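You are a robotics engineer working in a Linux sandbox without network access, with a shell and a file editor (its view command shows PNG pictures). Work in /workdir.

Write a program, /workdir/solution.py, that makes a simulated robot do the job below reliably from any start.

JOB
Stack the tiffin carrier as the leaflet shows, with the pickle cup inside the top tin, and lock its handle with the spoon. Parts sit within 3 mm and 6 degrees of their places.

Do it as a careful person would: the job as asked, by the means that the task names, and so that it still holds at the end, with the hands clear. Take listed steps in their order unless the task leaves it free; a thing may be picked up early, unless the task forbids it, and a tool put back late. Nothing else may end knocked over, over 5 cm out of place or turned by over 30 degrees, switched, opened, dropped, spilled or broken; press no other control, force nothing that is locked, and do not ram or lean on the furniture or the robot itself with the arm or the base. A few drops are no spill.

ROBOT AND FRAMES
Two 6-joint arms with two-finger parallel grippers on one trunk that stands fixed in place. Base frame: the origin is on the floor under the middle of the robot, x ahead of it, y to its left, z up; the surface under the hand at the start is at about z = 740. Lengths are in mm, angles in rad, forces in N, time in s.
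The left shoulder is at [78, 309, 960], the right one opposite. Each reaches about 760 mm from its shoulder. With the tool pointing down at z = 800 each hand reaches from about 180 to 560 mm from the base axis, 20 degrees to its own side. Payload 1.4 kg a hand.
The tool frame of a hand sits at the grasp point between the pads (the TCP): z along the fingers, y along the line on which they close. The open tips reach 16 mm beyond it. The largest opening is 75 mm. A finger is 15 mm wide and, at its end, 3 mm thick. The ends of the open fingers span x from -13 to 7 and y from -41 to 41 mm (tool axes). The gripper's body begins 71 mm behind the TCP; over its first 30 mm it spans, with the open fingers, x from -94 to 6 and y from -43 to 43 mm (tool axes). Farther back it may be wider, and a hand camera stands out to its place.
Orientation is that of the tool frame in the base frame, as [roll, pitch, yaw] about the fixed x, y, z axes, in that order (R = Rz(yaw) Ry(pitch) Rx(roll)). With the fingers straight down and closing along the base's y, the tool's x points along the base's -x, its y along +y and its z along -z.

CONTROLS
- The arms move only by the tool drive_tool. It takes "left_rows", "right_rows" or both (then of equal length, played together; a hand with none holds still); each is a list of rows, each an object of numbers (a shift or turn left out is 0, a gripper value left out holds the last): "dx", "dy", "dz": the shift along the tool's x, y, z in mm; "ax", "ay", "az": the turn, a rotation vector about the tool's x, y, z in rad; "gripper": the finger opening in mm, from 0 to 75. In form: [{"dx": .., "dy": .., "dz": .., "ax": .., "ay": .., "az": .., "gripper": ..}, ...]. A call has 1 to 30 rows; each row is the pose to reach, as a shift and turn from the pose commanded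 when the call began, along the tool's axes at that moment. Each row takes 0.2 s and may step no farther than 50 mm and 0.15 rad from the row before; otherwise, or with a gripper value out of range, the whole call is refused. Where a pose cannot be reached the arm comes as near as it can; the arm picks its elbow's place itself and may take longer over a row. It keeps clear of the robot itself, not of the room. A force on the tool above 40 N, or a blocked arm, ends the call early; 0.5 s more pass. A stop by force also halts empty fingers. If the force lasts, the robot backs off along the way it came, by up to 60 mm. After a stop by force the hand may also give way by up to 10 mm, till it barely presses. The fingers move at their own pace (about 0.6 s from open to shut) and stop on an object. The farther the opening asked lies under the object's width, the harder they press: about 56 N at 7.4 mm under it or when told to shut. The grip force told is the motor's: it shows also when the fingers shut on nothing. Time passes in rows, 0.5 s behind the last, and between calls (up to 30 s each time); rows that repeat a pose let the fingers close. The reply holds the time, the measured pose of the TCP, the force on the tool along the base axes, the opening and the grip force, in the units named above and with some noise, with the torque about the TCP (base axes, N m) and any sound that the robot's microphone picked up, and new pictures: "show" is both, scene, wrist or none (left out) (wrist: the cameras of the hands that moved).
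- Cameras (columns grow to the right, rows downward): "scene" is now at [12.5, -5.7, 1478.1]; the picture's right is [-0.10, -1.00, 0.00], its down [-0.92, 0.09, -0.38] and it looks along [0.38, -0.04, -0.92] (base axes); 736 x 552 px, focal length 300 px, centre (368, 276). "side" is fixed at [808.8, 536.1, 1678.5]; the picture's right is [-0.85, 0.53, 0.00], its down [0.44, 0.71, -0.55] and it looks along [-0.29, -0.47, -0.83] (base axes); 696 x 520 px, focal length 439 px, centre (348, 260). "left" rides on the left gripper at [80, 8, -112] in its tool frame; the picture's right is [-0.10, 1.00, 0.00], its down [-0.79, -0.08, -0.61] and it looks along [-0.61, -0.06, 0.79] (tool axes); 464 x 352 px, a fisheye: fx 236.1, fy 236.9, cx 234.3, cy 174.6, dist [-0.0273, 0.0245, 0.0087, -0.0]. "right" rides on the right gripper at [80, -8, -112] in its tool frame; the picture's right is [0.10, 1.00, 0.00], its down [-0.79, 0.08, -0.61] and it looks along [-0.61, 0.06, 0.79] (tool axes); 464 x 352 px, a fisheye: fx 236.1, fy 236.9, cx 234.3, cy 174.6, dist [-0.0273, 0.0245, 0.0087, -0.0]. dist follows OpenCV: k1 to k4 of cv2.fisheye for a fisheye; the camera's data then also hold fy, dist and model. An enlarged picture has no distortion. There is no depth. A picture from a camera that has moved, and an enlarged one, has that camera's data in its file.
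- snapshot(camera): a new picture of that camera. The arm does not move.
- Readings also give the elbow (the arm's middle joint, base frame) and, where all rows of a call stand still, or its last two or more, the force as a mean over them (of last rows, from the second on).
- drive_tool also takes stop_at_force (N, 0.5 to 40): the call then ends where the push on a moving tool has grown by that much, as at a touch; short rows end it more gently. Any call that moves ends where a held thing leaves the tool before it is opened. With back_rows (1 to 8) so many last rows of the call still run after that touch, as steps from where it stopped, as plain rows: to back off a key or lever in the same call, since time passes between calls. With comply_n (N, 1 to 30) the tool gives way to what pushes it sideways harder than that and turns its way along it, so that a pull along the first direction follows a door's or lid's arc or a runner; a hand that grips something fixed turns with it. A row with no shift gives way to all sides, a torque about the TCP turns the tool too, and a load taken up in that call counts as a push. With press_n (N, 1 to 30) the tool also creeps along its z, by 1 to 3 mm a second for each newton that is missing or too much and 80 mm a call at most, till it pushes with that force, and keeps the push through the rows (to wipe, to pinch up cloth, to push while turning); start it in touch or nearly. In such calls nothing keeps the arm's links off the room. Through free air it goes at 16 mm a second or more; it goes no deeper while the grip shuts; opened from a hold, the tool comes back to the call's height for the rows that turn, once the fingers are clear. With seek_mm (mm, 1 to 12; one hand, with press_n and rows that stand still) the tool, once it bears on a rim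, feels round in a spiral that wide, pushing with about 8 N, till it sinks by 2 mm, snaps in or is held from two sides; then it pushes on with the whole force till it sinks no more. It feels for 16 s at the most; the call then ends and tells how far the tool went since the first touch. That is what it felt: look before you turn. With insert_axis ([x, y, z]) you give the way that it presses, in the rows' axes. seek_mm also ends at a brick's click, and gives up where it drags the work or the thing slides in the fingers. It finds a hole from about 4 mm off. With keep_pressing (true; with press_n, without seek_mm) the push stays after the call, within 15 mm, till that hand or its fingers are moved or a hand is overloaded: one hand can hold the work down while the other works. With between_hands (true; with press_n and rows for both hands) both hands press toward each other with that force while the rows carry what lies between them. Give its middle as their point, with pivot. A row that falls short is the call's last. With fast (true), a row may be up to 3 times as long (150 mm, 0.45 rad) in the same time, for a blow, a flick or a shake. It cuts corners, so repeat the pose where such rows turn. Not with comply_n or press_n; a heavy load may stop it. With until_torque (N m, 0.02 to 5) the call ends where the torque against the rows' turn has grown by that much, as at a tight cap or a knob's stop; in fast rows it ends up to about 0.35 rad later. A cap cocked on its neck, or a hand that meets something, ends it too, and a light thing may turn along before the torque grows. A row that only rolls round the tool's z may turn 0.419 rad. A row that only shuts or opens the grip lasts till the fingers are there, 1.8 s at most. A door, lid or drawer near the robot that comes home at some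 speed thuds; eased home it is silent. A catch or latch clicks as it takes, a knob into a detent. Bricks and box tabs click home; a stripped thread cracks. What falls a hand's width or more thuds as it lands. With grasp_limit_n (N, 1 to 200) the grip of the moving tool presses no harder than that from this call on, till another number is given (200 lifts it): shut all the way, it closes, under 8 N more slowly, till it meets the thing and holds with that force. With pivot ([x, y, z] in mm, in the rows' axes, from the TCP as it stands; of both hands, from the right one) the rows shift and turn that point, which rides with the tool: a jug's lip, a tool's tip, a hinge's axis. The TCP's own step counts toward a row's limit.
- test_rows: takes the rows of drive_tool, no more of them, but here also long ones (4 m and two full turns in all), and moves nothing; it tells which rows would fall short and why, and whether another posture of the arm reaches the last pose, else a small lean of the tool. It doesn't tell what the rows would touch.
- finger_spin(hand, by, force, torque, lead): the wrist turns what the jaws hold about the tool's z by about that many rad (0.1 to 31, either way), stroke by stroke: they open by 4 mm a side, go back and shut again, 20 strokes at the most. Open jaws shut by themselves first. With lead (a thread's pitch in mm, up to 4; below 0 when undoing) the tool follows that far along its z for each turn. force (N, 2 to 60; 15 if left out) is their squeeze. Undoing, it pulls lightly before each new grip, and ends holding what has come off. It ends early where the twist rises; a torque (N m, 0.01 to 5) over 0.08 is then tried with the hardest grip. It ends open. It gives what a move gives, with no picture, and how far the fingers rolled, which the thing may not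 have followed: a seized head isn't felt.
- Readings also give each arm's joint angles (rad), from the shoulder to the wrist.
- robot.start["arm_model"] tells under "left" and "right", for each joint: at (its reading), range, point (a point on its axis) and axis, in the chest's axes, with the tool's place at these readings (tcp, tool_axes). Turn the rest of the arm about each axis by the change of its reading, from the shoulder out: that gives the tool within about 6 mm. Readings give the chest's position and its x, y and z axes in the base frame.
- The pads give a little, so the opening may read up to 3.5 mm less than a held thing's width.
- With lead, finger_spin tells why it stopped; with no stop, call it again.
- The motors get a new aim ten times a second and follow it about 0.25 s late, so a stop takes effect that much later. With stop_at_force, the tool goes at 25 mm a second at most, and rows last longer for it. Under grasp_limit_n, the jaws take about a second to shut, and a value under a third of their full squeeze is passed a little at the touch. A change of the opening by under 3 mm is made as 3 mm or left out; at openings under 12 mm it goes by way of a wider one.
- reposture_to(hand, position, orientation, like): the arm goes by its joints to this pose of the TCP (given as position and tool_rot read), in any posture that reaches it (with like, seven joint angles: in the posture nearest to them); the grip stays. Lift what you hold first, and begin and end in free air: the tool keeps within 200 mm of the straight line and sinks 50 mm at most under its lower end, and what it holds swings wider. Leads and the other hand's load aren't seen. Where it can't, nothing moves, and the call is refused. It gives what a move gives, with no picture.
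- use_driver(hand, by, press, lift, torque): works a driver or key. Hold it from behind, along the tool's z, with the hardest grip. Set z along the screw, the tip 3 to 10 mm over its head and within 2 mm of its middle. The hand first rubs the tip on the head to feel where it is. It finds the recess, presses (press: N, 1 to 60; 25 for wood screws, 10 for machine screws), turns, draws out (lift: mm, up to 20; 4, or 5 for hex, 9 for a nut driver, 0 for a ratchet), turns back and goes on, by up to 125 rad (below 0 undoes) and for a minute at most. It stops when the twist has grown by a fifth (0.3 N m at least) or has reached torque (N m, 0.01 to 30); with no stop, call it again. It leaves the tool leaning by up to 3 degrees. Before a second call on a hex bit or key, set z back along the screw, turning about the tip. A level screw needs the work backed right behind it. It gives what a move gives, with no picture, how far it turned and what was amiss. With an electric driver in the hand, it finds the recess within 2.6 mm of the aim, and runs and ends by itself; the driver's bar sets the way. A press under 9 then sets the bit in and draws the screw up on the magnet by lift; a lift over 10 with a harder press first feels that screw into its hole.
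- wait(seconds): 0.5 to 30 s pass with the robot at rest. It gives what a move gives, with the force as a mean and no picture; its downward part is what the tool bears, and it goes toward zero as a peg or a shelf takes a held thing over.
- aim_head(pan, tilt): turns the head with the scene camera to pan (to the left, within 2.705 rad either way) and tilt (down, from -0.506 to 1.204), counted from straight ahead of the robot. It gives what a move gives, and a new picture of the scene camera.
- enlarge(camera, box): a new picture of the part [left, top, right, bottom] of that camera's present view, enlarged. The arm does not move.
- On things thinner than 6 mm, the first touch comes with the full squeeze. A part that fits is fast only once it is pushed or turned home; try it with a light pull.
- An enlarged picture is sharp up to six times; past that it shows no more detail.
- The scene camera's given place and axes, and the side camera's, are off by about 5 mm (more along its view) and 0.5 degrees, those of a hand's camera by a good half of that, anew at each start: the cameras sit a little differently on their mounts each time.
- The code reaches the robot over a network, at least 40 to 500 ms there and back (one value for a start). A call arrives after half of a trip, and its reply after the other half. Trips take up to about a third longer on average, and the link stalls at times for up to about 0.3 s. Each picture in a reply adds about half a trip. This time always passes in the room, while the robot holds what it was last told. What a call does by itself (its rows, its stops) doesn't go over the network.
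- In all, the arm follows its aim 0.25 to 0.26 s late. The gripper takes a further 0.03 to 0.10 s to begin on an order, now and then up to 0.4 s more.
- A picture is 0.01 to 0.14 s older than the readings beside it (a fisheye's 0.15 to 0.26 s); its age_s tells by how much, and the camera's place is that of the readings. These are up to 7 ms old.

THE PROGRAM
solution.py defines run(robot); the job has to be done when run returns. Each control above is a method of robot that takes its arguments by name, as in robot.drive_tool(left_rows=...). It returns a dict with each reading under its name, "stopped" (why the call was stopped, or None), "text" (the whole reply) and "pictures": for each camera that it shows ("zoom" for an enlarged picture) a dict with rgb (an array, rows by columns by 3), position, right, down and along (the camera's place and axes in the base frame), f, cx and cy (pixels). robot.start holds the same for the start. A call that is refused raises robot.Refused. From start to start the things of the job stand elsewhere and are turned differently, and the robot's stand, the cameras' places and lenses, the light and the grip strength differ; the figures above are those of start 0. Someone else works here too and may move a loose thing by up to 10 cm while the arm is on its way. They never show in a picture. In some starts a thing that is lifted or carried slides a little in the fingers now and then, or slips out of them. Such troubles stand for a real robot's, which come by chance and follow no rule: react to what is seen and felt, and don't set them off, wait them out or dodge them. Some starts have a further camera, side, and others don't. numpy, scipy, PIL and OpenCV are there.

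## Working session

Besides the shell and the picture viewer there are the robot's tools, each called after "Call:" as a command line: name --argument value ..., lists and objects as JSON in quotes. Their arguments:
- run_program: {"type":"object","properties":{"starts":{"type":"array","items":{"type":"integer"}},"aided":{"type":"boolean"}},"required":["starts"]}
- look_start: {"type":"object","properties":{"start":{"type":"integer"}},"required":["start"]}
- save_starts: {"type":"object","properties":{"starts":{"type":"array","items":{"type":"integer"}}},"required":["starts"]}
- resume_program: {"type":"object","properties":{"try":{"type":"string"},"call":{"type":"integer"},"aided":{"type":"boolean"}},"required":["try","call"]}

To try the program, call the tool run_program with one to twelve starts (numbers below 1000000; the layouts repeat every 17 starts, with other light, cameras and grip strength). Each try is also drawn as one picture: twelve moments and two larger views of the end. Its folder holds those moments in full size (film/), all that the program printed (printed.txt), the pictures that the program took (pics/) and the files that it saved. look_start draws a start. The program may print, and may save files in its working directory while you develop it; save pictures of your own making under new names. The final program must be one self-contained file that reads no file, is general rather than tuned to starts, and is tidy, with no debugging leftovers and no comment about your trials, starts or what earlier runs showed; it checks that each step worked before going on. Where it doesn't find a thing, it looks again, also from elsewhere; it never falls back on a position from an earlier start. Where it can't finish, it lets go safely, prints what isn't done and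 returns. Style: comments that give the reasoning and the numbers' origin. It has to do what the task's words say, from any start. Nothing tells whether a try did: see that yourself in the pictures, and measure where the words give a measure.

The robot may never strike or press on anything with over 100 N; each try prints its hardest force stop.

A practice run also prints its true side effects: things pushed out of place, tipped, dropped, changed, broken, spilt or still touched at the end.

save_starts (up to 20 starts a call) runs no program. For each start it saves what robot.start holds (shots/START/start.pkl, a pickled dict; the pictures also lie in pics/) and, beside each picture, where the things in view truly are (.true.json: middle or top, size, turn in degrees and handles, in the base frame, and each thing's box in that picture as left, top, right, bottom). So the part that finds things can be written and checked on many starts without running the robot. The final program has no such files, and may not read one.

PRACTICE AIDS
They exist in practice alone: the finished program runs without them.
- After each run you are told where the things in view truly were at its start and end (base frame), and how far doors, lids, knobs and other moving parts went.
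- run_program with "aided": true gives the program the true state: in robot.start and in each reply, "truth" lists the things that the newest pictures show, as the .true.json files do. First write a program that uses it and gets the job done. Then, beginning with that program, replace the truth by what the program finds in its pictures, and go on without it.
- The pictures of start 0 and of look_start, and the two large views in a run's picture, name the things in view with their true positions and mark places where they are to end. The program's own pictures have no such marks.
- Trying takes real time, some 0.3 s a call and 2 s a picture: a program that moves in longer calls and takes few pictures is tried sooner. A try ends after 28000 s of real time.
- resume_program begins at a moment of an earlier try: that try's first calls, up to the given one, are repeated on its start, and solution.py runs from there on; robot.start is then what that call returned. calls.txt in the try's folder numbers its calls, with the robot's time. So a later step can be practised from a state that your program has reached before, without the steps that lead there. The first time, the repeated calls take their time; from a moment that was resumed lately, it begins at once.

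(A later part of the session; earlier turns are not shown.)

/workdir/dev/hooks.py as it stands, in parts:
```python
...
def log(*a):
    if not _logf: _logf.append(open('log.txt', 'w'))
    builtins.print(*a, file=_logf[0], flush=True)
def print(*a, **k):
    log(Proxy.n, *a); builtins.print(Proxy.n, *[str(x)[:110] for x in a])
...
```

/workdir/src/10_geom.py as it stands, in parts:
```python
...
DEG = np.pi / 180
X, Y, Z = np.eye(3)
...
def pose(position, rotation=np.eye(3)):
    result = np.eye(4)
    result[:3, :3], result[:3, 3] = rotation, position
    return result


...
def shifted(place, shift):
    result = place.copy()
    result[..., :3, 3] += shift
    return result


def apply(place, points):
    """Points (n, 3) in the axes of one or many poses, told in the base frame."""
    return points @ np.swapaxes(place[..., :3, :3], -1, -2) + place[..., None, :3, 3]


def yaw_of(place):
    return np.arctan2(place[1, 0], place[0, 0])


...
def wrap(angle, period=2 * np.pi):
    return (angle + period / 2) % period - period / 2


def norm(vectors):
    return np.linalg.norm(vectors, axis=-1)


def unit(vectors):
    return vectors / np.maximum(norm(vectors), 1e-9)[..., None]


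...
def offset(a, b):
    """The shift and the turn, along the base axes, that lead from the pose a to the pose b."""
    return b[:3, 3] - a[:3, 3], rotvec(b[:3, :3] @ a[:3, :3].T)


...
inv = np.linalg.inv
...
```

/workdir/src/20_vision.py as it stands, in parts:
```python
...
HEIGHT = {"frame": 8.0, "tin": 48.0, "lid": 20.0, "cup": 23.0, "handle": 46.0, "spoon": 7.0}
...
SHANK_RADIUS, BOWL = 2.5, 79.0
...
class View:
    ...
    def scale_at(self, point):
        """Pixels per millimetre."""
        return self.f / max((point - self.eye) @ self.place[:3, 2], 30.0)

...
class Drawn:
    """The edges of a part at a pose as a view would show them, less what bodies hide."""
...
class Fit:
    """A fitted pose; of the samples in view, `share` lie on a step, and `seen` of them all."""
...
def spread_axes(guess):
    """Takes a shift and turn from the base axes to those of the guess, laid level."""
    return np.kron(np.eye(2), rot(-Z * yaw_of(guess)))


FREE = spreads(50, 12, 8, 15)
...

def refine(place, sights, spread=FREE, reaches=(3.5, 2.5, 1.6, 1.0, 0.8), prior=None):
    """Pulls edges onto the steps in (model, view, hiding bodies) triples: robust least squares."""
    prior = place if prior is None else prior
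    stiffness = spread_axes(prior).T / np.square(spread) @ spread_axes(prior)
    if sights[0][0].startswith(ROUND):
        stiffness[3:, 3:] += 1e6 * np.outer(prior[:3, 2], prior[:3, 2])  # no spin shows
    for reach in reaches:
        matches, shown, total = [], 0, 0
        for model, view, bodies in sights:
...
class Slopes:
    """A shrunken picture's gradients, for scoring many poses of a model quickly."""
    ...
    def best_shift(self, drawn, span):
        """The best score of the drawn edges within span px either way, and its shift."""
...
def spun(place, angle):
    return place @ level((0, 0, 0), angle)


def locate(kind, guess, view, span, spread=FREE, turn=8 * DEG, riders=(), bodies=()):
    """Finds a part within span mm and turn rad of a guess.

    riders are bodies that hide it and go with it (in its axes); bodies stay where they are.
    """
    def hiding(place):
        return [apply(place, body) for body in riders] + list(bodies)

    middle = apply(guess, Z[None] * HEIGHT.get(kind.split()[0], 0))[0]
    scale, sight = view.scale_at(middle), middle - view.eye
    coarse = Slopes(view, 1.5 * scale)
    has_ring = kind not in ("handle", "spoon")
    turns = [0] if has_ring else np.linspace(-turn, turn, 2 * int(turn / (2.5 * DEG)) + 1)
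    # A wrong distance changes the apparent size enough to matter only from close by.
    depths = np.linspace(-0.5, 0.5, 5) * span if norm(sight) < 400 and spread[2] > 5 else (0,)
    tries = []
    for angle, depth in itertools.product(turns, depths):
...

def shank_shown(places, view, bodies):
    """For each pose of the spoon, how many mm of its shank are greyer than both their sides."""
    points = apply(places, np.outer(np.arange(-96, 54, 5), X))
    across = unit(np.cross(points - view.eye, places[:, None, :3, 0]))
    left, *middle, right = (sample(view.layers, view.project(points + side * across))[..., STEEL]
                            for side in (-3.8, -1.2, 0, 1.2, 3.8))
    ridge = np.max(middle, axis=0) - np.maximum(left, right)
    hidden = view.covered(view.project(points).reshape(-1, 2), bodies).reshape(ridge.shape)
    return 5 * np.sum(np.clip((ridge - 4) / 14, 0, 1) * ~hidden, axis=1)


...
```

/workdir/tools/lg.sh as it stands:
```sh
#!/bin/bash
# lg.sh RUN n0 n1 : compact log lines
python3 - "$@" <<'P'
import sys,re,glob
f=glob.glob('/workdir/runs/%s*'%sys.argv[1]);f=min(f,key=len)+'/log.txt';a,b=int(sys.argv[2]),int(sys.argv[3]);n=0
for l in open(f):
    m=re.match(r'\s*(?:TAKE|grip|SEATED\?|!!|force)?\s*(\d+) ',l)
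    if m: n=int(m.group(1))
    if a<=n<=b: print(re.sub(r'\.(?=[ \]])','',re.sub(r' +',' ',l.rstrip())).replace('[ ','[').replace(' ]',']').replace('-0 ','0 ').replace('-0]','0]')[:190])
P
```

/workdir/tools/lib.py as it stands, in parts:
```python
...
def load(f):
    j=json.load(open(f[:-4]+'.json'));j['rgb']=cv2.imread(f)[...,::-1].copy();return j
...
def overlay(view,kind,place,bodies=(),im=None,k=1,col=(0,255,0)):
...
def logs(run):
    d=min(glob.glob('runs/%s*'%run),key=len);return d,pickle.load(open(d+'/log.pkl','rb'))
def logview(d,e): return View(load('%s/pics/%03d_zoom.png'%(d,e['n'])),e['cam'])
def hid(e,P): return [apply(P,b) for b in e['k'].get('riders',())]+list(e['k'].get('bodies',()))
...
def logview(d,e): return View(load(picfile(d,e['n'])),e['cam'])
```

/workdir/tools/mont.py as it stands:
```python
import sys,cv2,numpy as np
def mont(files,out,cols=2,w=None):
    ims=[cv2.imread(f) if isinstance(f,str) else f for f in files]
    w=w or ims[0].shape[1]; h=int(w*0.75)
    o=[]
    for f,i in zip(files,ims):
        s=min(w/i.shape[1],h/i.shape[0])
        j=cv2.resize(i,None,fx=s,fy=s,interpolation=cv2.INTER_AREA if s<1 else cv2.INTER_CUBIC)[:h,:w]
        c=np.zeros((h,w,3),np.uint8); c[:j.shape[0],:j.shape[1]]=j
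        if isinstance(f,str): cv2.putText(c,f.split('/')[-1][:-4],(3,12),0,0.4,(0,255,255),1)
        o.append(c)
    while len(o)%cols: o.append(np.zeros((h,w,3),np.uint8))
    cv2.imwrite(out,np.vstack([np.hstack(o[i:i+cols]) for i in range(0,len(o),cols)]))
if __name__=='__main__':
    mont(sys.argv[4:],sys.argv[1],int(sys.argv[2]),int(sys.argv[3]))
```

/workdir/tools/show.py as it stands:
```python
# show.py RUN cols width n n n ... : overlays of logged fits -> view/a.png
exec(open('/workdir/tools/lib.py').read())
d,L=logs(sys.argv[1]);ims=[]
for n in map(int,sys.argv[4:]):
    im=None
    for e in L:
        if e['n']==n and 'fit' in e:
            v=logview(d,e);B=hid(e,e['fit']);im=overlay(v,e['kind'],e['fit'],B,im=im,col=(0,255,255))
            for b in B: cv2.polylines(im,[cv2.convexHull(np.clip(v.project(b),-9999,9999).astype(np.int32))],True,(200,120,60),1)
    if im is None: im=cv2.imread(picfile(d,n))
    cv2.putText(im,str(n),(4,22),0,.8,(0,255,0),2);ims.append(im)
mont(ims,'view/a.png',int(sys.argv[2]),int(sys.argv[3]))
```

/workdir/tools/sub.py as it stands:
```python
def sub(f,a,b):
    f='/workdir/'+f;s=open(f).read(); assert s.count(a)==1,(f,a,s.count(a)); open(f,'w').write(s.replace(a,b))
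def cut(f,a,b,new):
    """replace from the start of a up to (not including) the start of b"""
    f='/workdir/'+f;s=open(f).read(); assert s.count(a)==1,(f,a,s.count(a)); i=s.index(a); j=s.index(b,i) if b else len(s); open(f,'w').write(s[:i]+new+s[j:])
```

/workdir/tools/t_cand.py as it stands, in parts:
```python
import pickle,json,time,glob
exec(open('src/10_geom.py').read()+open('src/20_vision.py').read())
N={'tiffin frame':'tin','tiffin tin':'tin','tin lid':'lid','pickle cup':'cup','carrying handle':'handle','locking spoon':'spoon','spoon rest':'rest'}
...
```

View /workdir/view/a.png

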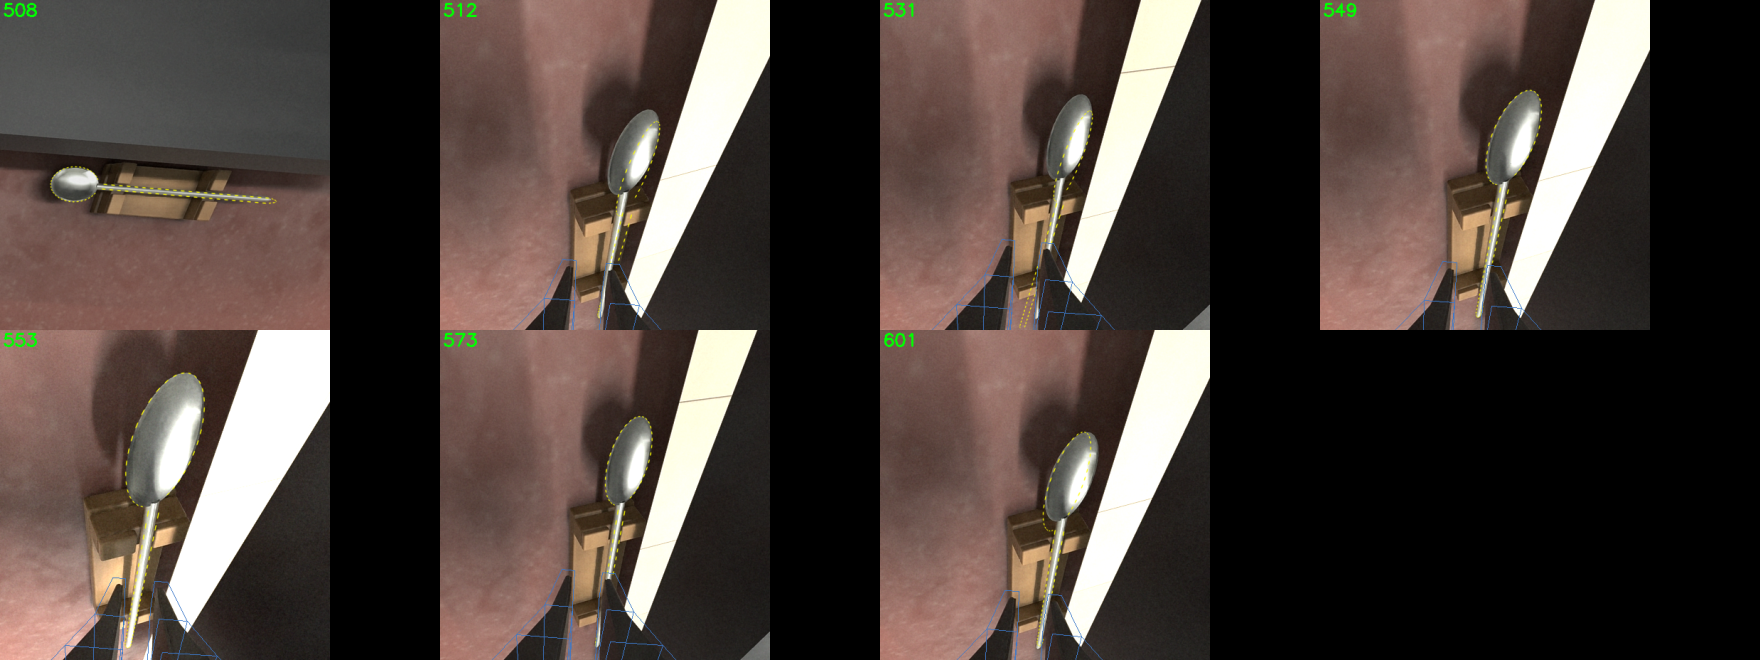

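```bash
cd /workdir; grep -l test_rows exp/*.py tools/*.py | head; grep -h -A3 "test_rows" exp/*.py | head -20 | cut -c1-200; grep -rh -i "would fall\|fall short\|all rows\|reaches the last" runs/*/printed.txt | cut -c1-260 | sort | uniq -c | sort -rn | head -5; tools/lg.sh 036_start3 55 100 | grep -v examine | cut -c1-150;  tools/lg.sh 036_start1 50 66 | cut -c1-150
```

```text
exp/e1.py
exp/e23.py
exp/e4.py
exp/e6.py
exp/e7.py
    print(robot.test_rows(right_rows=[dict(dx=-100),dict(dx=-200),dict(dx=-300)])['text'])
    pickle.dump(b.log,open('log.pkl','wb'))
--
            t=robot.test_rows(right_rows=rows)['text']
            R.append((y,yaw,lean,roll,T,t))
    pickle.dump(R,open('probe.pkl','wb'))
--
    print(robot.test_rows(right_rows=[dict(dz=20*i*.955,dx=20*i*.296) for i in range(1,8)]))
--
        t=robot.test_rows(right_rows=rows)['text']
        import re
        m=re.search(r'\(row (\d+): ([^;]*)',t)
        print(yaw,lean,roll,z,y,(xs[int(m[1])-2],m[1],m[2]) if m else t)
--
        t=robot.test_rows(right_rows=rows)['text']
        m=re.search(r'\(row (\d+): ([^;]*)',t);c=clearance(P,gripper_balls(16),ROBOT)
        print(yaw,lean,roll,z,y,(xs[int(m[1])-2].item(),m[2][-12:],c[int(m[1])-2:int(m[1])]) if m else (t,c.min()))
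      1 {'stopped': None, 'text': "right hand would fall short: row 1, 2, 3, 4, 5, 6, 7 (row 1: the arm would meet the robot's body; short by 20.0 mm and 0.0 rad; no clear posture reaches the last pose from here; it does with the tool turned by [-0.017, 0.262, 0.0] ra
      1 right hand would fall short: row 2, 3 (row 2: joint 4 at its end (1 is at the shoulder); short by 55.0 mm and 0.0 rad; no clear posture reaches the last pose from here)
      1 84 right hand would fall short: row 2 (row 2: the arm would meet the robot's body; short by 75.0 mm and 0.0 rad; 
 55 sight_part frame 0.82/0.82 [523.6 59.1 752.6] t4.3 y6 d[10.1 -18.5 12.5] r[-3.8 -2.2 -0.9] F[-5 1 -2] T 517 80 740 y7 t0
 57 sight_part frame 0.82/0.82 [513.2 76.6 741.4] t0.0 y7 d[-0.2 -1 1.2] r[0 -0.1 -0.2] F[2 0 1] T 517 80 740 y7 t0
 62 sight_part frame 0.65/0.65 [512.4 77.1 741.4] t0.4 y3 d[-1.1 -0.5 1.3] r[0.1 0.3 -3.3] F[-2 0 0] T 517 80 740 y7 t0
 65 sight_part frame 0.68/0.68 [514.1 78.3 740.1] t0.2 y10 d[0.6 0.7 0] r[0 0.1 3.4] F[2 -1 -1] T 517 80 740 y7 t0
 70 sight_part frame 0.66/0.66 [513.6 77.5 740] t0.2 y3 d[0.1 -0.1 -0.1] r[-0.1 -0.2 -3.5] F[1 0 -1] T 517 80 740 y7 t0
 73 sight_part frame 0.70/0.70 [513.4 77.1 739.8] t0.3 y10 d[-0.1 -0.5 -0.3] r[0.1 0.2 3.4] F[-2 0 0] T 517 80 740 y7 t0
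73 Trying again: the fingers don't get round the frame
TAKE 79 t=126 frame left [513.5 77.6 740.2] -> [350 30 740] lean 20 cost 1.8 90
 81 sight_part frame 0.70/0.70 [522 56.5 749.4] t4.6 y6 d[8.6 -21 9.2] r[-4.2 -2 -0.8] F[-5 2 -1] T 517 80 740 y7 t0
 84 sight_part frame 0.76/0.76 [514.3 78.4 742] t0.3 y7 d[0.8 0.8 1.8] r[0.2 0 0.1] F[-1 0 1] T 517 80 740 y7 t0
 86 sight_part frame 0.79/0.79 [513.4 77.4 740] t0.1 y7 d[0 -0.2 -0.3] r[-0.1 0 0] F[-4 2 -2] T 517 80 740 y7 t0
 91 sight_part frame 0.74/0.74 [512.8 77.4 740.8] t0.3 y6 d[-0.6 -0.2 0.6] r[-0.1 0.2 -0.6] F[-4 1 -1] T 517 80 740 y7 t0
 93 sight_part frame 0.68/0.68 [513.3 77.6 741] t0.4 y4 d[-0.1 0.1 0.8] r[0.3 0.1 -2.7] F[2 -2 1] T 517 80 740 y7 t0
 95 sight_part frame 0.64/0.64 [512.8 77.6 740.9] t0.7 y7 d[-0.6 0.1 0.7] r[0.6 0.3 0.4] F[-2 1 -1] T 517 80 740 y7 t0
 98 sight_part frame 0.70/0.70 [513.7 77.5 740] t0.1 y10 d[0.2 -0.1 -0.2] r[-0.2 -0.1 3.6] F[2 -1 0] T 517 80 740 y7 t0
98 Trying again: the fingers don't get round the frame
 53 examine frame 0.89/0.46 [465.9 66.5 740.1] t0.1 y-161 d[-0.1 -0.1 0.1] r[-0.1 0 0.1] F[0 0 -1] T 471 62 740 y19 t0
 54 examine tin 0.37/0.37 [445.9 63.4 735.5] t7.0 y-177 d[-20 -3.1 -9.6] r[-3.6 6 -16.5] F[0 0 -1] T 563 -114 740 y-89 t0
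 55 examine tin 0.07/0.07 [442.3 64.2 770.8] t3.5 y-159 d[-23.6 -2.2 3.7] r[-0.2 3.5 1.7] F[0 0 -1] T 563 -114 740 y-89 t0
TAKE 56 t=87 frame left [465.9 66.5 740.1] -> [370 0 740] lean 30 cost 0.9 90
 grip 57 24 -> 24.2 shift [0 0 0] skew [0 0 0] sag [0 0 0 0 0 0] F [0.7 0.1 -0.4]
 59 sight_part frame 0.47/0.46 [483.3 39.4 751] t1.7 y-165 d[17.4 -27.1 10.9] r[1.8 0.2 -4.3] F[-1 1 0] T 471 62 740 y19 t0
59 Trying again: the frame isn't where it was
 61 examine frame 0.87/0.45 [465.9 66.5 740.2] t0.1 y-161 d[-0.1 0 0.1] r[0 0 0] F[1 2 2] T 471 62 740 y19 t0
 62 examine tin 0.27/0.27 [433 59.8 751] t11.0 y-162 d[-32.8 -6.7 5.8] r[-6.1 9.1 -1.3] F[1 2 2] T 563 -114 740 y-89 t0
 63 examine tin 0.24/0.24 [439.5 57.1 750.8] t16.1 y-158 d[-26.3 -9.4 -16.3] r[-10.6 12.1 2.9] F[1 2 2] T 563 -114 740 y-89 t0
TAKE 64 t=106 frame left [465.9 66.5 740.2] -> [370 0 740] lean 30 cost 1.2 -90
 66 sight_part frame 0.54/0.54 [486.7 49.8 748.3] t4.4 y-160 d[20.8 -16.7 8.1] r[-1.9 -4.1 0.9] F[-5 2 -2] T 471 62 740 y19 t0
```

```bash
cd /workdir; python3 tools/show.py 036_start3 3 520 57 62 65; cp view/a.png view/b.png;  python3 tools/show.py 036_start1 3 520 59 66; python3 -c "
import cv2,numpy as np
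a,b=cv2.imread('view/b.png'),cv2.imread('view/a.png');cv2.imwrite('view/c.png',np.vstack([a,b]))"
```

```text
(no output)
```

View /workdir/view/c.png

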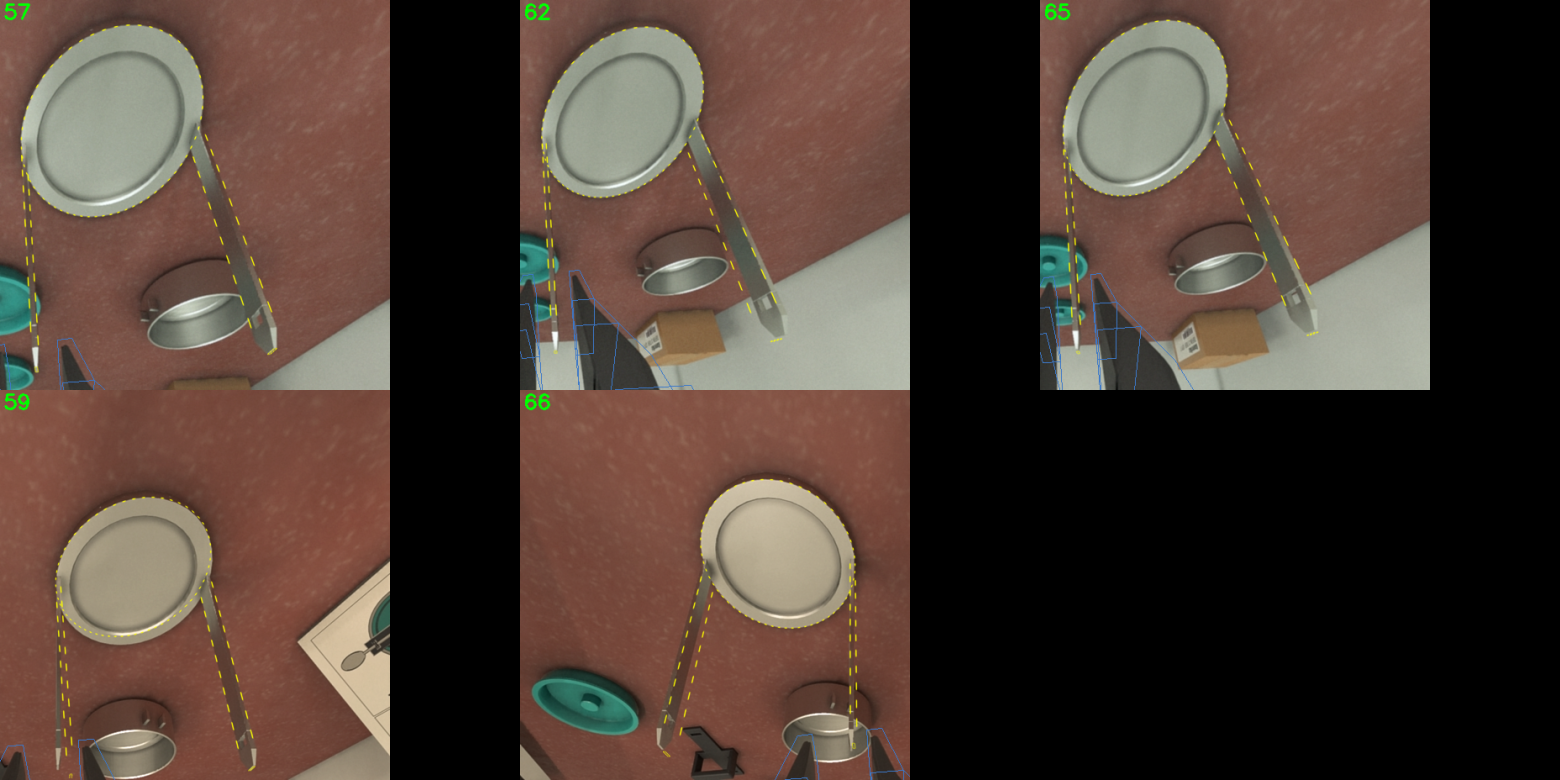

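```bash
cd /workdir; nproc; python3 - <<'E'
exec(open('tools/sub.py').read())
f='src/20_vision.py'
cut(f,"    middle = apply(guess, Z[None] * HEIGHT.get","def shank_shown",'''    # The search goes by the part's plainest feature: the rim, or the spoon's bowl.
    pivot = pose(BOWL * X if kind == "spoon" else HEIGHT.get(kind.split()[0], 0) * Z)
    middle = (guess @ pivot)[:3, 3]
    scale, sight = view.scale_at(middle), middle - view.eye
    coarse = Slopes(view, 1.5 * scale)
    has_ring = kind not in ("handle", "spoon")
    turns = [0] if has_ring else np.linspace(-turn, turn, 2 * int(turn / (2.5 * DEG)) + 1)
    # A wrong distance changes the apparent size enough to matter only from close by.
    depths = np.linspace(-0.75, 0.75, 7) * span if norm(sight) < 400 and spread[2] > 5 else (0,)
    tries = []
    for angle, depth in itertools.product(turns, depths):
        place = shifted(spun(guess @ pivot, angle) @ inv(pivot), unit(sight) * depth)
        drawn = Drawn(kind, place, view, hiding(place))
        if len(drawn.pixels) >= 8:
            score, shift = coarse.best_shift(drawn, span * scale)
            shift = view.place[:3, :2] @ shift / view.scale_at(middle + unit(sight) * depth)
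            if len(depths) == 1:
                shift -= sight * shift[2] / sight[2]
            tries.append((score, shifted(place, shift)))
    best = Fit(guess)
    for _, place in sorted(tries, key=lambda t: -t[0])[:4]:
        fits = [refine(place, [(kind, view, hiding(place))], spread)]
        if turn and kind in ("tin", "frame"):
            # The ring is placed; the lugs or posts now tell the turn. That starts afresh from
            # the guess, for an edge may have been drawn to its neighbour.
            ringed = spun(fits[0].place, wrap(yaw_of(place) - yaw_of(fits[0].place)))
            fine, slack = Slopes(view, 0.7 * scale), 3 * scale * (kind == "frame")
            angle = max(np.arange(-turn, turn, DEG), key=lambda a: fine.best_shift(
                Drawn(kind, spun(ringed, a), view, hiding(ringed)), slack)[0])
            fits.append(refine(spun(ringed, angle), [(kind, view, hiding(ringed))], spread,
                               (2.0, 1.4, 1.0, 0.8), prior=spun(place, angle)))
        for fit in fits[kind == "tin" and -1:]:
            # A fit that strays far beyond the guess's spread has caught something else.
            astray = np.abs(spread_axes(guess) @ np.concatenate(offset(guess, fit.place))) / spread
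            if fit.seen > best.seen and astray[2:5].max() < 3.5:
                best = fit
        if best.share > 0.85:
            break
    return best


''')
E
cat > tools/regress.py <<'E'
# regress.py RUNGLOB kinds(comma) [who,..] : re-runs logged locate calls with the present code
import os;os.environ['OMP_NUM_THREADS']=os.environ['OPENBLAS_NUM_THREADS']='1'
exec(open('/workdir/tools/lib.py').read())
import multiprocessing,collections
cv2.setNumThreads(0)
kinds=sys.argv[2].split(',');who=sys.argv[3].split(',') if len(sys.argv)>3 else ['sight_part','sight_load','watch','examine']
J=[(d,e) for d in sorted(glob.glob('runs/'+sys.argv[1])) for e in pickle.load(open(d+'/log.pkl','rb')) if e['who'] in who and e['kind'] in kinds and (e['who']!='examine' or e['share']>.45)]
def one(i):
    d,e=J[i];f=locate(e['kind'],e['guess'],logview(d,e),*e['a'],**e['k']);return f.share,f.place
R=multiprocessing.Pool().map(one,range(len(J)));S=collections.defaultdict(list);out=[]
for (d,e),(s,p) in zip(J,R):
    S[e['who'],e['kind']].append((e['share'],s));a,b=offset(e['fit'],p)
    if abs(s-e['share'])>.08 or norm(a)>2.5 or norm(b)>2.5*DEG: out.append((s-e['share'],'%s %d %s %s %.2f->%.2f d%s r%s'%(d[5:],e['n'],e['who'],e['kind'],e['share'],s,a,b/DEG)))
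out.sort();print(len(out),'differ');[print(o) for _,o in (out if len(out)<22 else out[:12]+out[-8:])]
for k,v in S.items(): v=np.array(v);print(k,len(v),'mean %.3f %.3f'%tuple(v.mean(0)),'min %.2f %.2f'%tuple(v.min(0)))
E
time python3 tools/regress.py '036_*' spoon,frame sight_part,sight_load;  time python3 tools/regress.py '036_*' spoon watch,examine
```

```text
2
14 differ
036_start16 561 sight_part spoon 0.98->0.65 d[-5.7  2.3  0.4] r[ 1.9 -4.   3.9]
036_start8 549 sight_part spoon 0.83->0.52 d[5.7 3.8 1.7] r[ 5.1  2.8 -6.3]
036_start16 566 sight_part spoon 0.97->0.72 d[ 7.6 -0.5 -2.3] r[-1.3  3.4 -5.5]
036_start8 573 sight_part spoon 0.76->0.57 d[6.7 2.1 2.8] r[ 6.   2.7 -6.9]
036_start3 93 sight_part frame 0.68->0.70 d[ 0.2 -0.2 -0.6] r[-0.4 -0.1  2.9]
036_start3 62 sight_part frame 0.65->0.68 d[ 0.1 -0.1 -0.2] r[-0.1  0.   3.4]
036_start3 70 sight_part frame 0.66->0.70 d[ 0.  -0.  -0.1] r[-0.   0.1  3.4]
036_start7 68 sight_part frame 0.61->0.65 d[ 0.3 -0.3 -0.6] r[ 0.1 -0.3 -2.8]
036_start11 453 sight_part spoon 0.80->0.84 d[ 0.4  3.7 -5.1] r[3.  8.2 0.1]
036_start8 91 sight_part frame 0.63->0.71 d[-0.1  0.2  0.5] r[0.4 0.1 5.5]
036_start3 95 sight_part frame 0.64->0.73 d[ 0.3 -0.3 -0.9] r[-0.4 -0.2  3.1]
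036_start8 512 sight_part spoon 0.44->0.54 d[ -0.4  15.8 -11. ] r[10.3 23.3 -7.6]
036_start8 601 sight_part spoon 0.40->0.52 d[ 0.3 14.5 -6. ] r[ 8.7 17.4 -8.4]
036_start8 531 sight_part spoon 0.31->0.57 d[ -6.3   5.6 -10.8] r[10.5 23.2 -1.8]
('sight_part', 'frame') 68 mean 0.745 0.752 min 0.47 0.47
('sight_load', 'frame') 25 mean 0.785 0.786 min 0.68 0.69
('sight_part', 'spoon') 61 mean 0.866 0.856 min 0.31 0.52
('sight_load', 'spoon') 28 mean 0.894 0.895 min 0.64 0.64
8 differ
036_start11 527 watch spoon 0.78->0.66 d[ 0.1 -0.  -0.1] r[ 0.4 -0.1  0.3]
036_start16 545 watch spoon 0.96->0.87 d[ 0.6 -3.3 -1.1] r[0.  0.1 0.1]
036_start5 496 watch spoon 0.78->0.70 d[ 0.2  0.2 -2.5] r[ 2.1 -0.2  0.6]
036_start7 446 watch spoon 0.95->0.88 d[ 1.4 -0.8 -2.3] r[ 0.2 -0.2  0.1]
036_start7 417 watch spoon 0.81->0.76 d[ 2.3 -0.7 -3.6] r[-1.5  0.1 -1. ]
036_start8 569 examine spoon 0.67->0.67 d[ 0.  -1.6 -0.6] r[-2.4 -1.   0.1]
036_start8 508 examine spoon 0.67->0.68 d[ 0.1 -1.2 -1.4] r[-2.3 -3.1  0.1]
036_start11 524 watch spoon 0.70->0.81 d[ 0.2  0.1 -0.5] r[-0.6  0.1 -0.4]
('examine', 'spoon') 22 mean 0.854 0.854 min 0.66 0.66
('watch', 'spoon') 111 mean 0.854 0.850 min 0.66 0.65
real	0m20.769s
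user	0m38.422s
sys	0m1.412s

real	0m5.971s
user	0m9.324s
sys	0m0.797s
```

```bash
cd /workdir; python3 - <<'E'
exec(open('tools/sub.py').read())
f='src/20_vision.py'
cut(f,"    # The search goes by the part's plainest","    best = Fit(guess)\n",'''    # Only from close by does a wrong distance matter, and a shift change the part's looks.
    close = norm(guess[:3, 3] - view.eye) < 400 and spread[2] > 5
    depths = np.linspace(-0.75, 0.75, 7) * span if close else (0,)
    has_ring = kind not in ("handle", "spoon")
    turns = [0] if has_ring else np.linspace(-turn, turn, 2 * int(turn / (2.5 * DEG)) + 1)
    # The search goes by the plainest feature, which is the top or the spoon's bowl.
    pivot = pose(BOWL * X if close and kind == "spoon" else HEIGHT.get(kind.split()[0], 0) * Z)
    middle = guess @ pivot
    scale = view.scale_at(middle[:3, 3])
    coarse = Slopes(view, 1.5 * scale)
    for reach in (span, 5) if close else (span,):
        sight, tries = unit(middle[:3, 3] - view.eye), []
        for angle, depth in itertools.product(turns, depths):
            place = shifted(spun(middle, angle) @ inv(pivot), sight * depth)
            drawn = Drawn(kind, place, view, hiding(place))
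            if len(drawn.pixels) >= 8:
                score, shift = coarse.best_shift(drawn, reach * scale)
                shift = view.place[:3, :2] @ shift / view.scale_at(middle[:3, 3] + sight * depth)
                if not close:
                    shift -= sight * shift[2] / sight[2]
                tries.append((score, shifted(place, shift), shift))
        tries.sort(key=lambda t: -t[0])
        middle = shifted(middle, tries[0][2]) if tries else middle
''')
sub(f,"for _, place in sorted(tries, key=lambda t: -t[0])[:4]:","for _, place, _ in tries[:4]:")
sub(f,'for fit in fits[kind == "tin" and -1:]:','for fit in fits[-1:] if kind == "tin" else fits:')
E
python3 tools/regress.py '036_*' spoon,frame sight_part,sight_load;  python3 tools/regress.py '036_*' spoon watch,examine; time python3 tools/regress.py '036_*' 'tin,lid,cup,handle,lid in tin,fingers' sight_part,sight_load,measure_mount
```

```text
14 differ
036_start16 566 sight_part spoon 0.97->0.72 d[ 7.6 -0.5 -2.3] r[-1.3  3.4 -5.5]
036_start16 544 sight_load spoon 0.78->0.74 d[0.1 4.3 0. ] r[ 2.3  0.2 -0.4]
036_start3 70 sight_part frame 0.66->0.68 d[ 0.  -0.  -0.1] r[-0.   0.1  3.6]
036_start3 93 sight_part frame 0.68->0.70 d[ 0.2 -0.2 -0.6] r[-0.4 -0.1  2.9]
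036_start3 62 sight_part frame 0.65->0.68 d[ 0.1 -0.1 -0.2] r[-0.1  0.   3.4]
036_start7 68 sight_part frame 0.61->0.65 d[ 0.3 -0.3 -0.6] r[ 0.1 -0.3 -2.8]
036_start8 91 sight_part frame 0.63->0.71 d[-0.1  0.2  0.5] r[0.4 0.1 5.5]
036_start3 95 sight_part frame 0.64->0.73 d[ 0.3 -0.3 -0.9] r[-0.4 -0.2  3.1]
036_start14 488 sight_part spoon 0.84->0.93 d[ 0.2 -0.3 -0.9] r[-1.1  0.2 -0.3]
036_start1 66 sight_part frame 0.54->0.83 d[ 0.  -0.8 -1.1] r[ 0.  -0.7 -4.6]
036_start8 512 sight_part spoon 0.44->0.76 d[ -6.2  11.3 -12.2] r[ 4.3 20.5 -1.9]
036_start1 59 sight_part frame 0.47->0.86 d[ 1.  -1.2  4.3] r[-4.3 -4.3 -0. ]
036_start8 601 sight_part spoon 0.40->0.83 d[-5.3 10.5 -7.5] r[ 3.1 14.7 -2.8]
036_start8 531 sight_part spoon 0.31->0.81 d[-12.1   3.6 -14.3] r[ 3.4 21.3  3.3]
('sight_part', 'frame') 68 mean 0.745 0.761 min 0.47 0.65
('sight_load', 'frame') 25 mean 0.785 0.786 min 0.68 0.69
('sight_part', 'spoon') 61 mean 0.866 0.885 min 0.31 0.71
('sight_load', 'spoon') 28 mean 0.894 0.894 min 0.64 0.64
8 differ
036_start11 532 watch spoon 0.83->0.66 d[-0.7 -0.1  1.2] r[ 0.1 -0.1  0.1]
036_start11 534 watch spoon 0.84->0.68 d[ 0.1 -0.1 -0. ] r[ 0.4 -0.   0.3]
036_start11 527 watch spoon 0.78->0.70 d[-0.8 -0.1  1.5] r[ 0.  -0.1  0. ]
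036_start5 490 watch spoon 0.79->0.72 d[ 0.9 -3.7  0.3] r[-0.   0.   0.9]
036_start5 481 watch spoon 0.81->0.74 d[ 1.6 -2.7 -2.3] r[0.8 2.5 1.1]
036_start7 424 watch spoon 0.82->0.76 d[ 1.6 -0.5 -2.5] r[-1.1 -0.  -0.7]
036_start5 513 watch spoon 0.70->0.74 d[-2.2  6.3  2.5] r[-2.7  0.  -2.8]
036_start16 505 watch spoon 0.78->0.82 d[-1.3 -3.8  0.1] r[0.6 1.2 0.4]
('examine', 'spoon') 22 mean 0.854 0.854 min 0.66 0.66
('watch', 'spoon') 111 mean 0.854 0.849 min 0.66 0.66
18 differ
036_start7 629 sight_part handle 0.69->0.47 d[-4.8 10.8  9.1] r[-10.2  -6.6  -9.9]
036_start7 559 sight_part handle 0.73->0.66 d[ 11.8 -13.6 -14.2] r[-1.4  0.8 -1.6]
036_start7 594 sight_part handle 0.72->0.66 d[ 7.2 -6.7 -8.3] r[-1.8  1.3 -2.1]
036_start8 235 sight_load tin 0.77->0.75 d[-1.7 -3.   0.5] r[-0.2 -0.1  0.9]
036_start7 608 sight_part handle 0.84->0.83 d[-3.2  2.4  2.3] r[-0.8  0.6 -1.3]
036_start12 285 sight_part tin 0.76->0.76 d[-2.  -0.   2.4] r[-1.   1.6 -0.6]
036_start7 664 sight_part handle 0.67->0.66 d[ 3.3 -2.  -3.5] r[-1.4  0.9 -1.7]
036_start7 489 sight_part handle 0.44->0.44 d[-4.2  5.3  5.1] r[0.8 0.2 0.7]
036_start13 137 sight_load tin 0.48->0.48 d[ 0.1 -0.3 -0.1] r[ 0.  -0.1  3. ]
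036_start6 51 sight_part handle 0.73->0.73 d[ 1.7 -0.9 -4.4] r[-1.8 -2.8 -0.7]
036_start1 109 sight_part tin 0.65->0.69 d[ 2.5 -3.1 -0.8] r[-0.3 -0.1 -1.1]
036_start1 112 sight_part tin 0.63->0.68 d[ 3.5 -6.6 -3.1] r[-0.8  1.5 -2.8]
036_start7 573 sight_part handle 0.78->0.83 d[ 5.9 -3.5 -4.1] r[ 1.7 -1.3  2.8]
036_start16 196 sight_load tin 0.29->0.51 d[-18.3 -17.4   2.3] r[-3.5 -0.9  7.9]
036_start15 380 sight_part tin 0.70->0.94 d[0.3 0.5 0.4] r[-1.2 -1.8 -1.1]
036_start7 524 sight_part handle 0.39->0.68 d[ 13.3  -6.3 -16. ] r[3.7 6.3 3.2]
036_start16 271 sight_load tin 0.42->0.82 d[16.5 24.4  2.4] r[-1.3  3.2 12.3]
036_start13 340 sight_part cup 0.07->1.00 d[29.3 16.1 -8.2] r[5.3 2.8 0. ]
('measure_mount', 'fingers') 24 mean 0.985 0.985 min 0.96 0.96
('sight_part', 'handle') 130 mean 0.751 0.751 min 0.39 0.44
('sight_load', 'handle') 69 mean 0.830 0.830 min 0.66 0.66
('sight_part', 'tin') 203 mean 0.900 0.901 min 0.63 0.66
('sight_load', 'tin') 66 mean 0.822 0.832 min 0.29 0.48
('sight_part', 'lid') 133 mean 0.971 0.971 min 0.89 0.89
('sight_load', 'lid') 74 mean 0.957 0.958 min 0.63 0.63
('sight_part', 'cup') 47 mean 0.968 0.988 min 0.07 0.91
('sight_part', 'lid in tin') 43 mean 0.913 0.913 min 0.85 0.85
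real	2m14.735s
user	3m55.555s
sys	0m3.960s
```

```bash
cd /workdir; python3 - <<'E'
exec(open('tools/sub.py').read())
f='src/20_vision.py'
sub(f,'''        fits = [refine(place, [(kind, view, hiding(place))], spread)]
''','''        rough = refine(place, [(kind, view, hiding(place))], spread, (3.5, 2.5, 1.6)).place
        fits = [refine(rough, [(kind, view, hiding(rough))], spread, (1.0, 0.8), place)]
''')
sub(f,"def refine(place, sights, spread=FREE, reaches=(3.5, 2.5, 1.6, 1.0, 0.8), prior=None):","def refine(place, sights, spread, reaches, prior=None):")
sub(f,"spun(fits[0].place, wrap(yaw_of(place) - yaw_of(fits[0].place)))","spun(rough, wrap(yaw_of(place) - yaw_of(rough)))")
sub(f,"np.linspace(-0.75, 0.75, 7) * span if close","np.linspace(-0.75, 0.75, 7 if span > 15 else 3) * span if close")
sub(f,"in tries[:4]:","in tries[:3 if has_ring else 6]:")
E
python3 tools/regress.py '036_*' spoon,frame sight_part,sight_load | tail -13;  python3 tools/regress.py '036_*' spoon watch,examine; python3 tools/regress.py '036_*' 'tin,lid,cup,handle,lid in tin,fingers' sight_part,sight_load,measure_mount | grep -v "start7 [456]"
```

```text
036_start7 68 sight_part frame 0.61->0.65 d[ 0.3 -0.3 -0.6] r[ 0.1 -0.3 -2.8]
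036_start11 453 sight_part spoon 0.80->0.85 d[ 0.4  3.6 -5. ] r[2.9 8.  0.1]
036_start8 91 sight_part frame 0.63->0.71 d[-0.1  0.2  0.5] r[0.4 0.1 5.5]
036_start3 95 sight_part frame 0.64->0.73 d[ 0.3 -0.3 -0.9] r[-0.4 -0.2  3.1]
036_start1 66 sight_part frame 0.54->0.83 d[ 0.  -0.8 -1.1] r[ 0.  -0.7 -4.6]
036_start8 512 sight_part spoon 0.44->0.74 d[ -7.2  10.6 -14.9] r[ 2.  19.5 -1.2]
036_start1 59 sight_part frame 0.47->0.86 d[ 1.  -1.2  4.3] r[-4.3 -4.3 -0. ]
036_start8 601 sight_part spoon 0.40->0.83 d[-5.3 10.5 -7.5] r[ 3.1 14.7 -2.8]
036_start8 531 sight_part spoon 0.31->0.80 d[-12.1   3.5 -14.3] r[ 3.3 21.2  3.3]
('sight_part', 'frame') 68 mean 0.745 0.762 min 0.47 0.64
('sight_load', 'frame') 25 mean 0.785 0.786 min 0.68 0.69
('sight_part', 'spoon') 61 mean 0.866 0.887 min 0.31 0.71
('sight_load', 'spoon') 28 mean 0.894 0.895 min 0.64 0.64
5 differ
036_start5 481 watch spoon 0.81->0.73 d[ 1.  -1.7 -1.1] r[0.4 3.1 0.7]
036_start5 513 watch spoon 0.70->0.78 d[-1.8  6.3  2.1] r[-2.9  0.4 -2.8]
036_start11 524 watch spoon 0.70->0.79 d[ 0.3  0.1 -0.6] r[-0.2  0.1 -0.1]
036_start11 553 watch spoon 0.72->0.87 d[ 1.1  0.5 -2. ] r[-0.7  0.2 -0.4]
036_start11 536 watch spoon 0.68->0.84 d[ 0.5  0.1 -0.9] r[0.2 0.  0.1]
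('examine', 'spoon') 22 mean 0.854 0.854 min 0.66 0.66
('watch', 'spoon') 111 mean 0.854 0.861 min 0.66 0.67
20 differ
036_start8 235 sight_load tin 0.77->0.60 d[-5.3 -6.6  1.8] r[-1.2 -0.1 -1.1]
036_start8 128 sight_part tin 0.76->0.76 d[-0.1 -2.9  0.4] r[-0.3  0.1 -1.1]
036_start6 51 sight_part handle 0.73->0.73 d[ 1.7 -0.9 -4.4] r[-1.8 -2.8 -0.7]
036_start1 119 sight_part tin 0.68->0.70 d[ 1.9 -2.4 -0.6] r[-0.3 -0.1 -0.7]
036_start1 109 sight_part tin 0.65->0.69 d[ 2.5 -3.2 -0.8] r[-0.3 -0.1 -1.1]
036_start1 112 sight_part tin 0.63->0.68 d[ 3.5 -6.6 -3.1] r[-0.8  1.5 -2.8]
036_start16 196 sight_load tin 0.29->0.53 d[-20.7 -19.    2.3] r[-4.2 -1.1  7.4]
036_start15 380 sight_part tin 0.70->0.94 d[0.3 0.5 0.4] r[-1.2 -1.8 -1.1]
036_start16 271 sight_load tin 0.42->0.82 d[16.5 24.4  2.4] r[-1.3  3.2 12.3]
036_start13 137 sight_load tin 0.48->0.88 d[ 22.  -25.    3.2] r[  1.    3.5 -11.4]
036_start13 340 sight_part cup 0.07->1.00 d[29.3 16.1 -8.2] r[5.3 2.8 0. ]
('measure_mount', 'fingers') 24 mean 0.985 0.985 min 0.96 0.96
('sight_part', 'handle') 130 mean 0.751 0.752 min 0.39 0.44
('sight_load', 'handle') 69 mean 0.830 0.830 min 0.66 0.66
('sight_part', 'tin') 203 mean 0.900 0.901 min 0.63 0.66
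('sight_load', 'tin') 66 mean 0.822 0.836 min 0.29 0.53
('sight_part', 'lid') 133 mean 0.971 0.971 min 0.89 0.89
('sight_load', 'lid') 74 mean 0.957 0.957 min 0.63 0.63
('sight_part', 'cup') 47 mean 0.968 0.988 min 0.07 0.91
('sight_part', 'lid in tin') 43 mean 0.913 0.913 min 0.85 0.85
```

```bash
cd /workdir; cat > tools/refit.py <<'E'
# refit.py RUN:n ... : old fit (yellow) and new fit (green) -> view/a.png
exec(open('/workdir/tools/lib.py').read())
ims=[]
for a in sys.argv[1:]:
    r,n=a.split(':');d,L=logs(r);e=[e for e in L if e['n']==int(n) and 'fit' in e][0];v=logview(d,e)
    f=locate(e['kind'],e['guess'],v,*e['a'],**e['k']);im=overlay(v,e['kind'],e['fit'],hid(e,e['fit']),col=(0,255,255));overlay(v,e['kind'],f.place,hid(e,f.place),im=im);ims.append(im)
    x,y=offset(e['guess'],f.place);print(a,'%.2f/%.2f'%(f.share,f.seen),x,y/DEG)
mont(ims,'view/a.png',min(len(ims),5),340 if len(ims)>3 else 480)
E
python3 tools/refit.py 036_start16:196 036_start16:271 036_start13:137 036_start8:235 036_start1:112
```

```text
036_start16:196 0.53/0.36 [-11.4  -8.1  16.8] [-0.8 -1.6 12. ]
036_start16:271 0.82/0.62 [ 3.8 -1.  -0.1] [-4.9 -0.2  3.9]
036_start13:137 0.88/0.66 [-0.4  4.  -0.8] [ 4.5  0.5 -1.2]
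036_start8:235 0.60/0.43 [-0.9 -2.2  1. ] [-0.3 -0.3 -6.8]
036_start1:112 0.68/0.56 [ 2.3 -1.8 -0.5] [-0.3 -0.1 -0.9]
```

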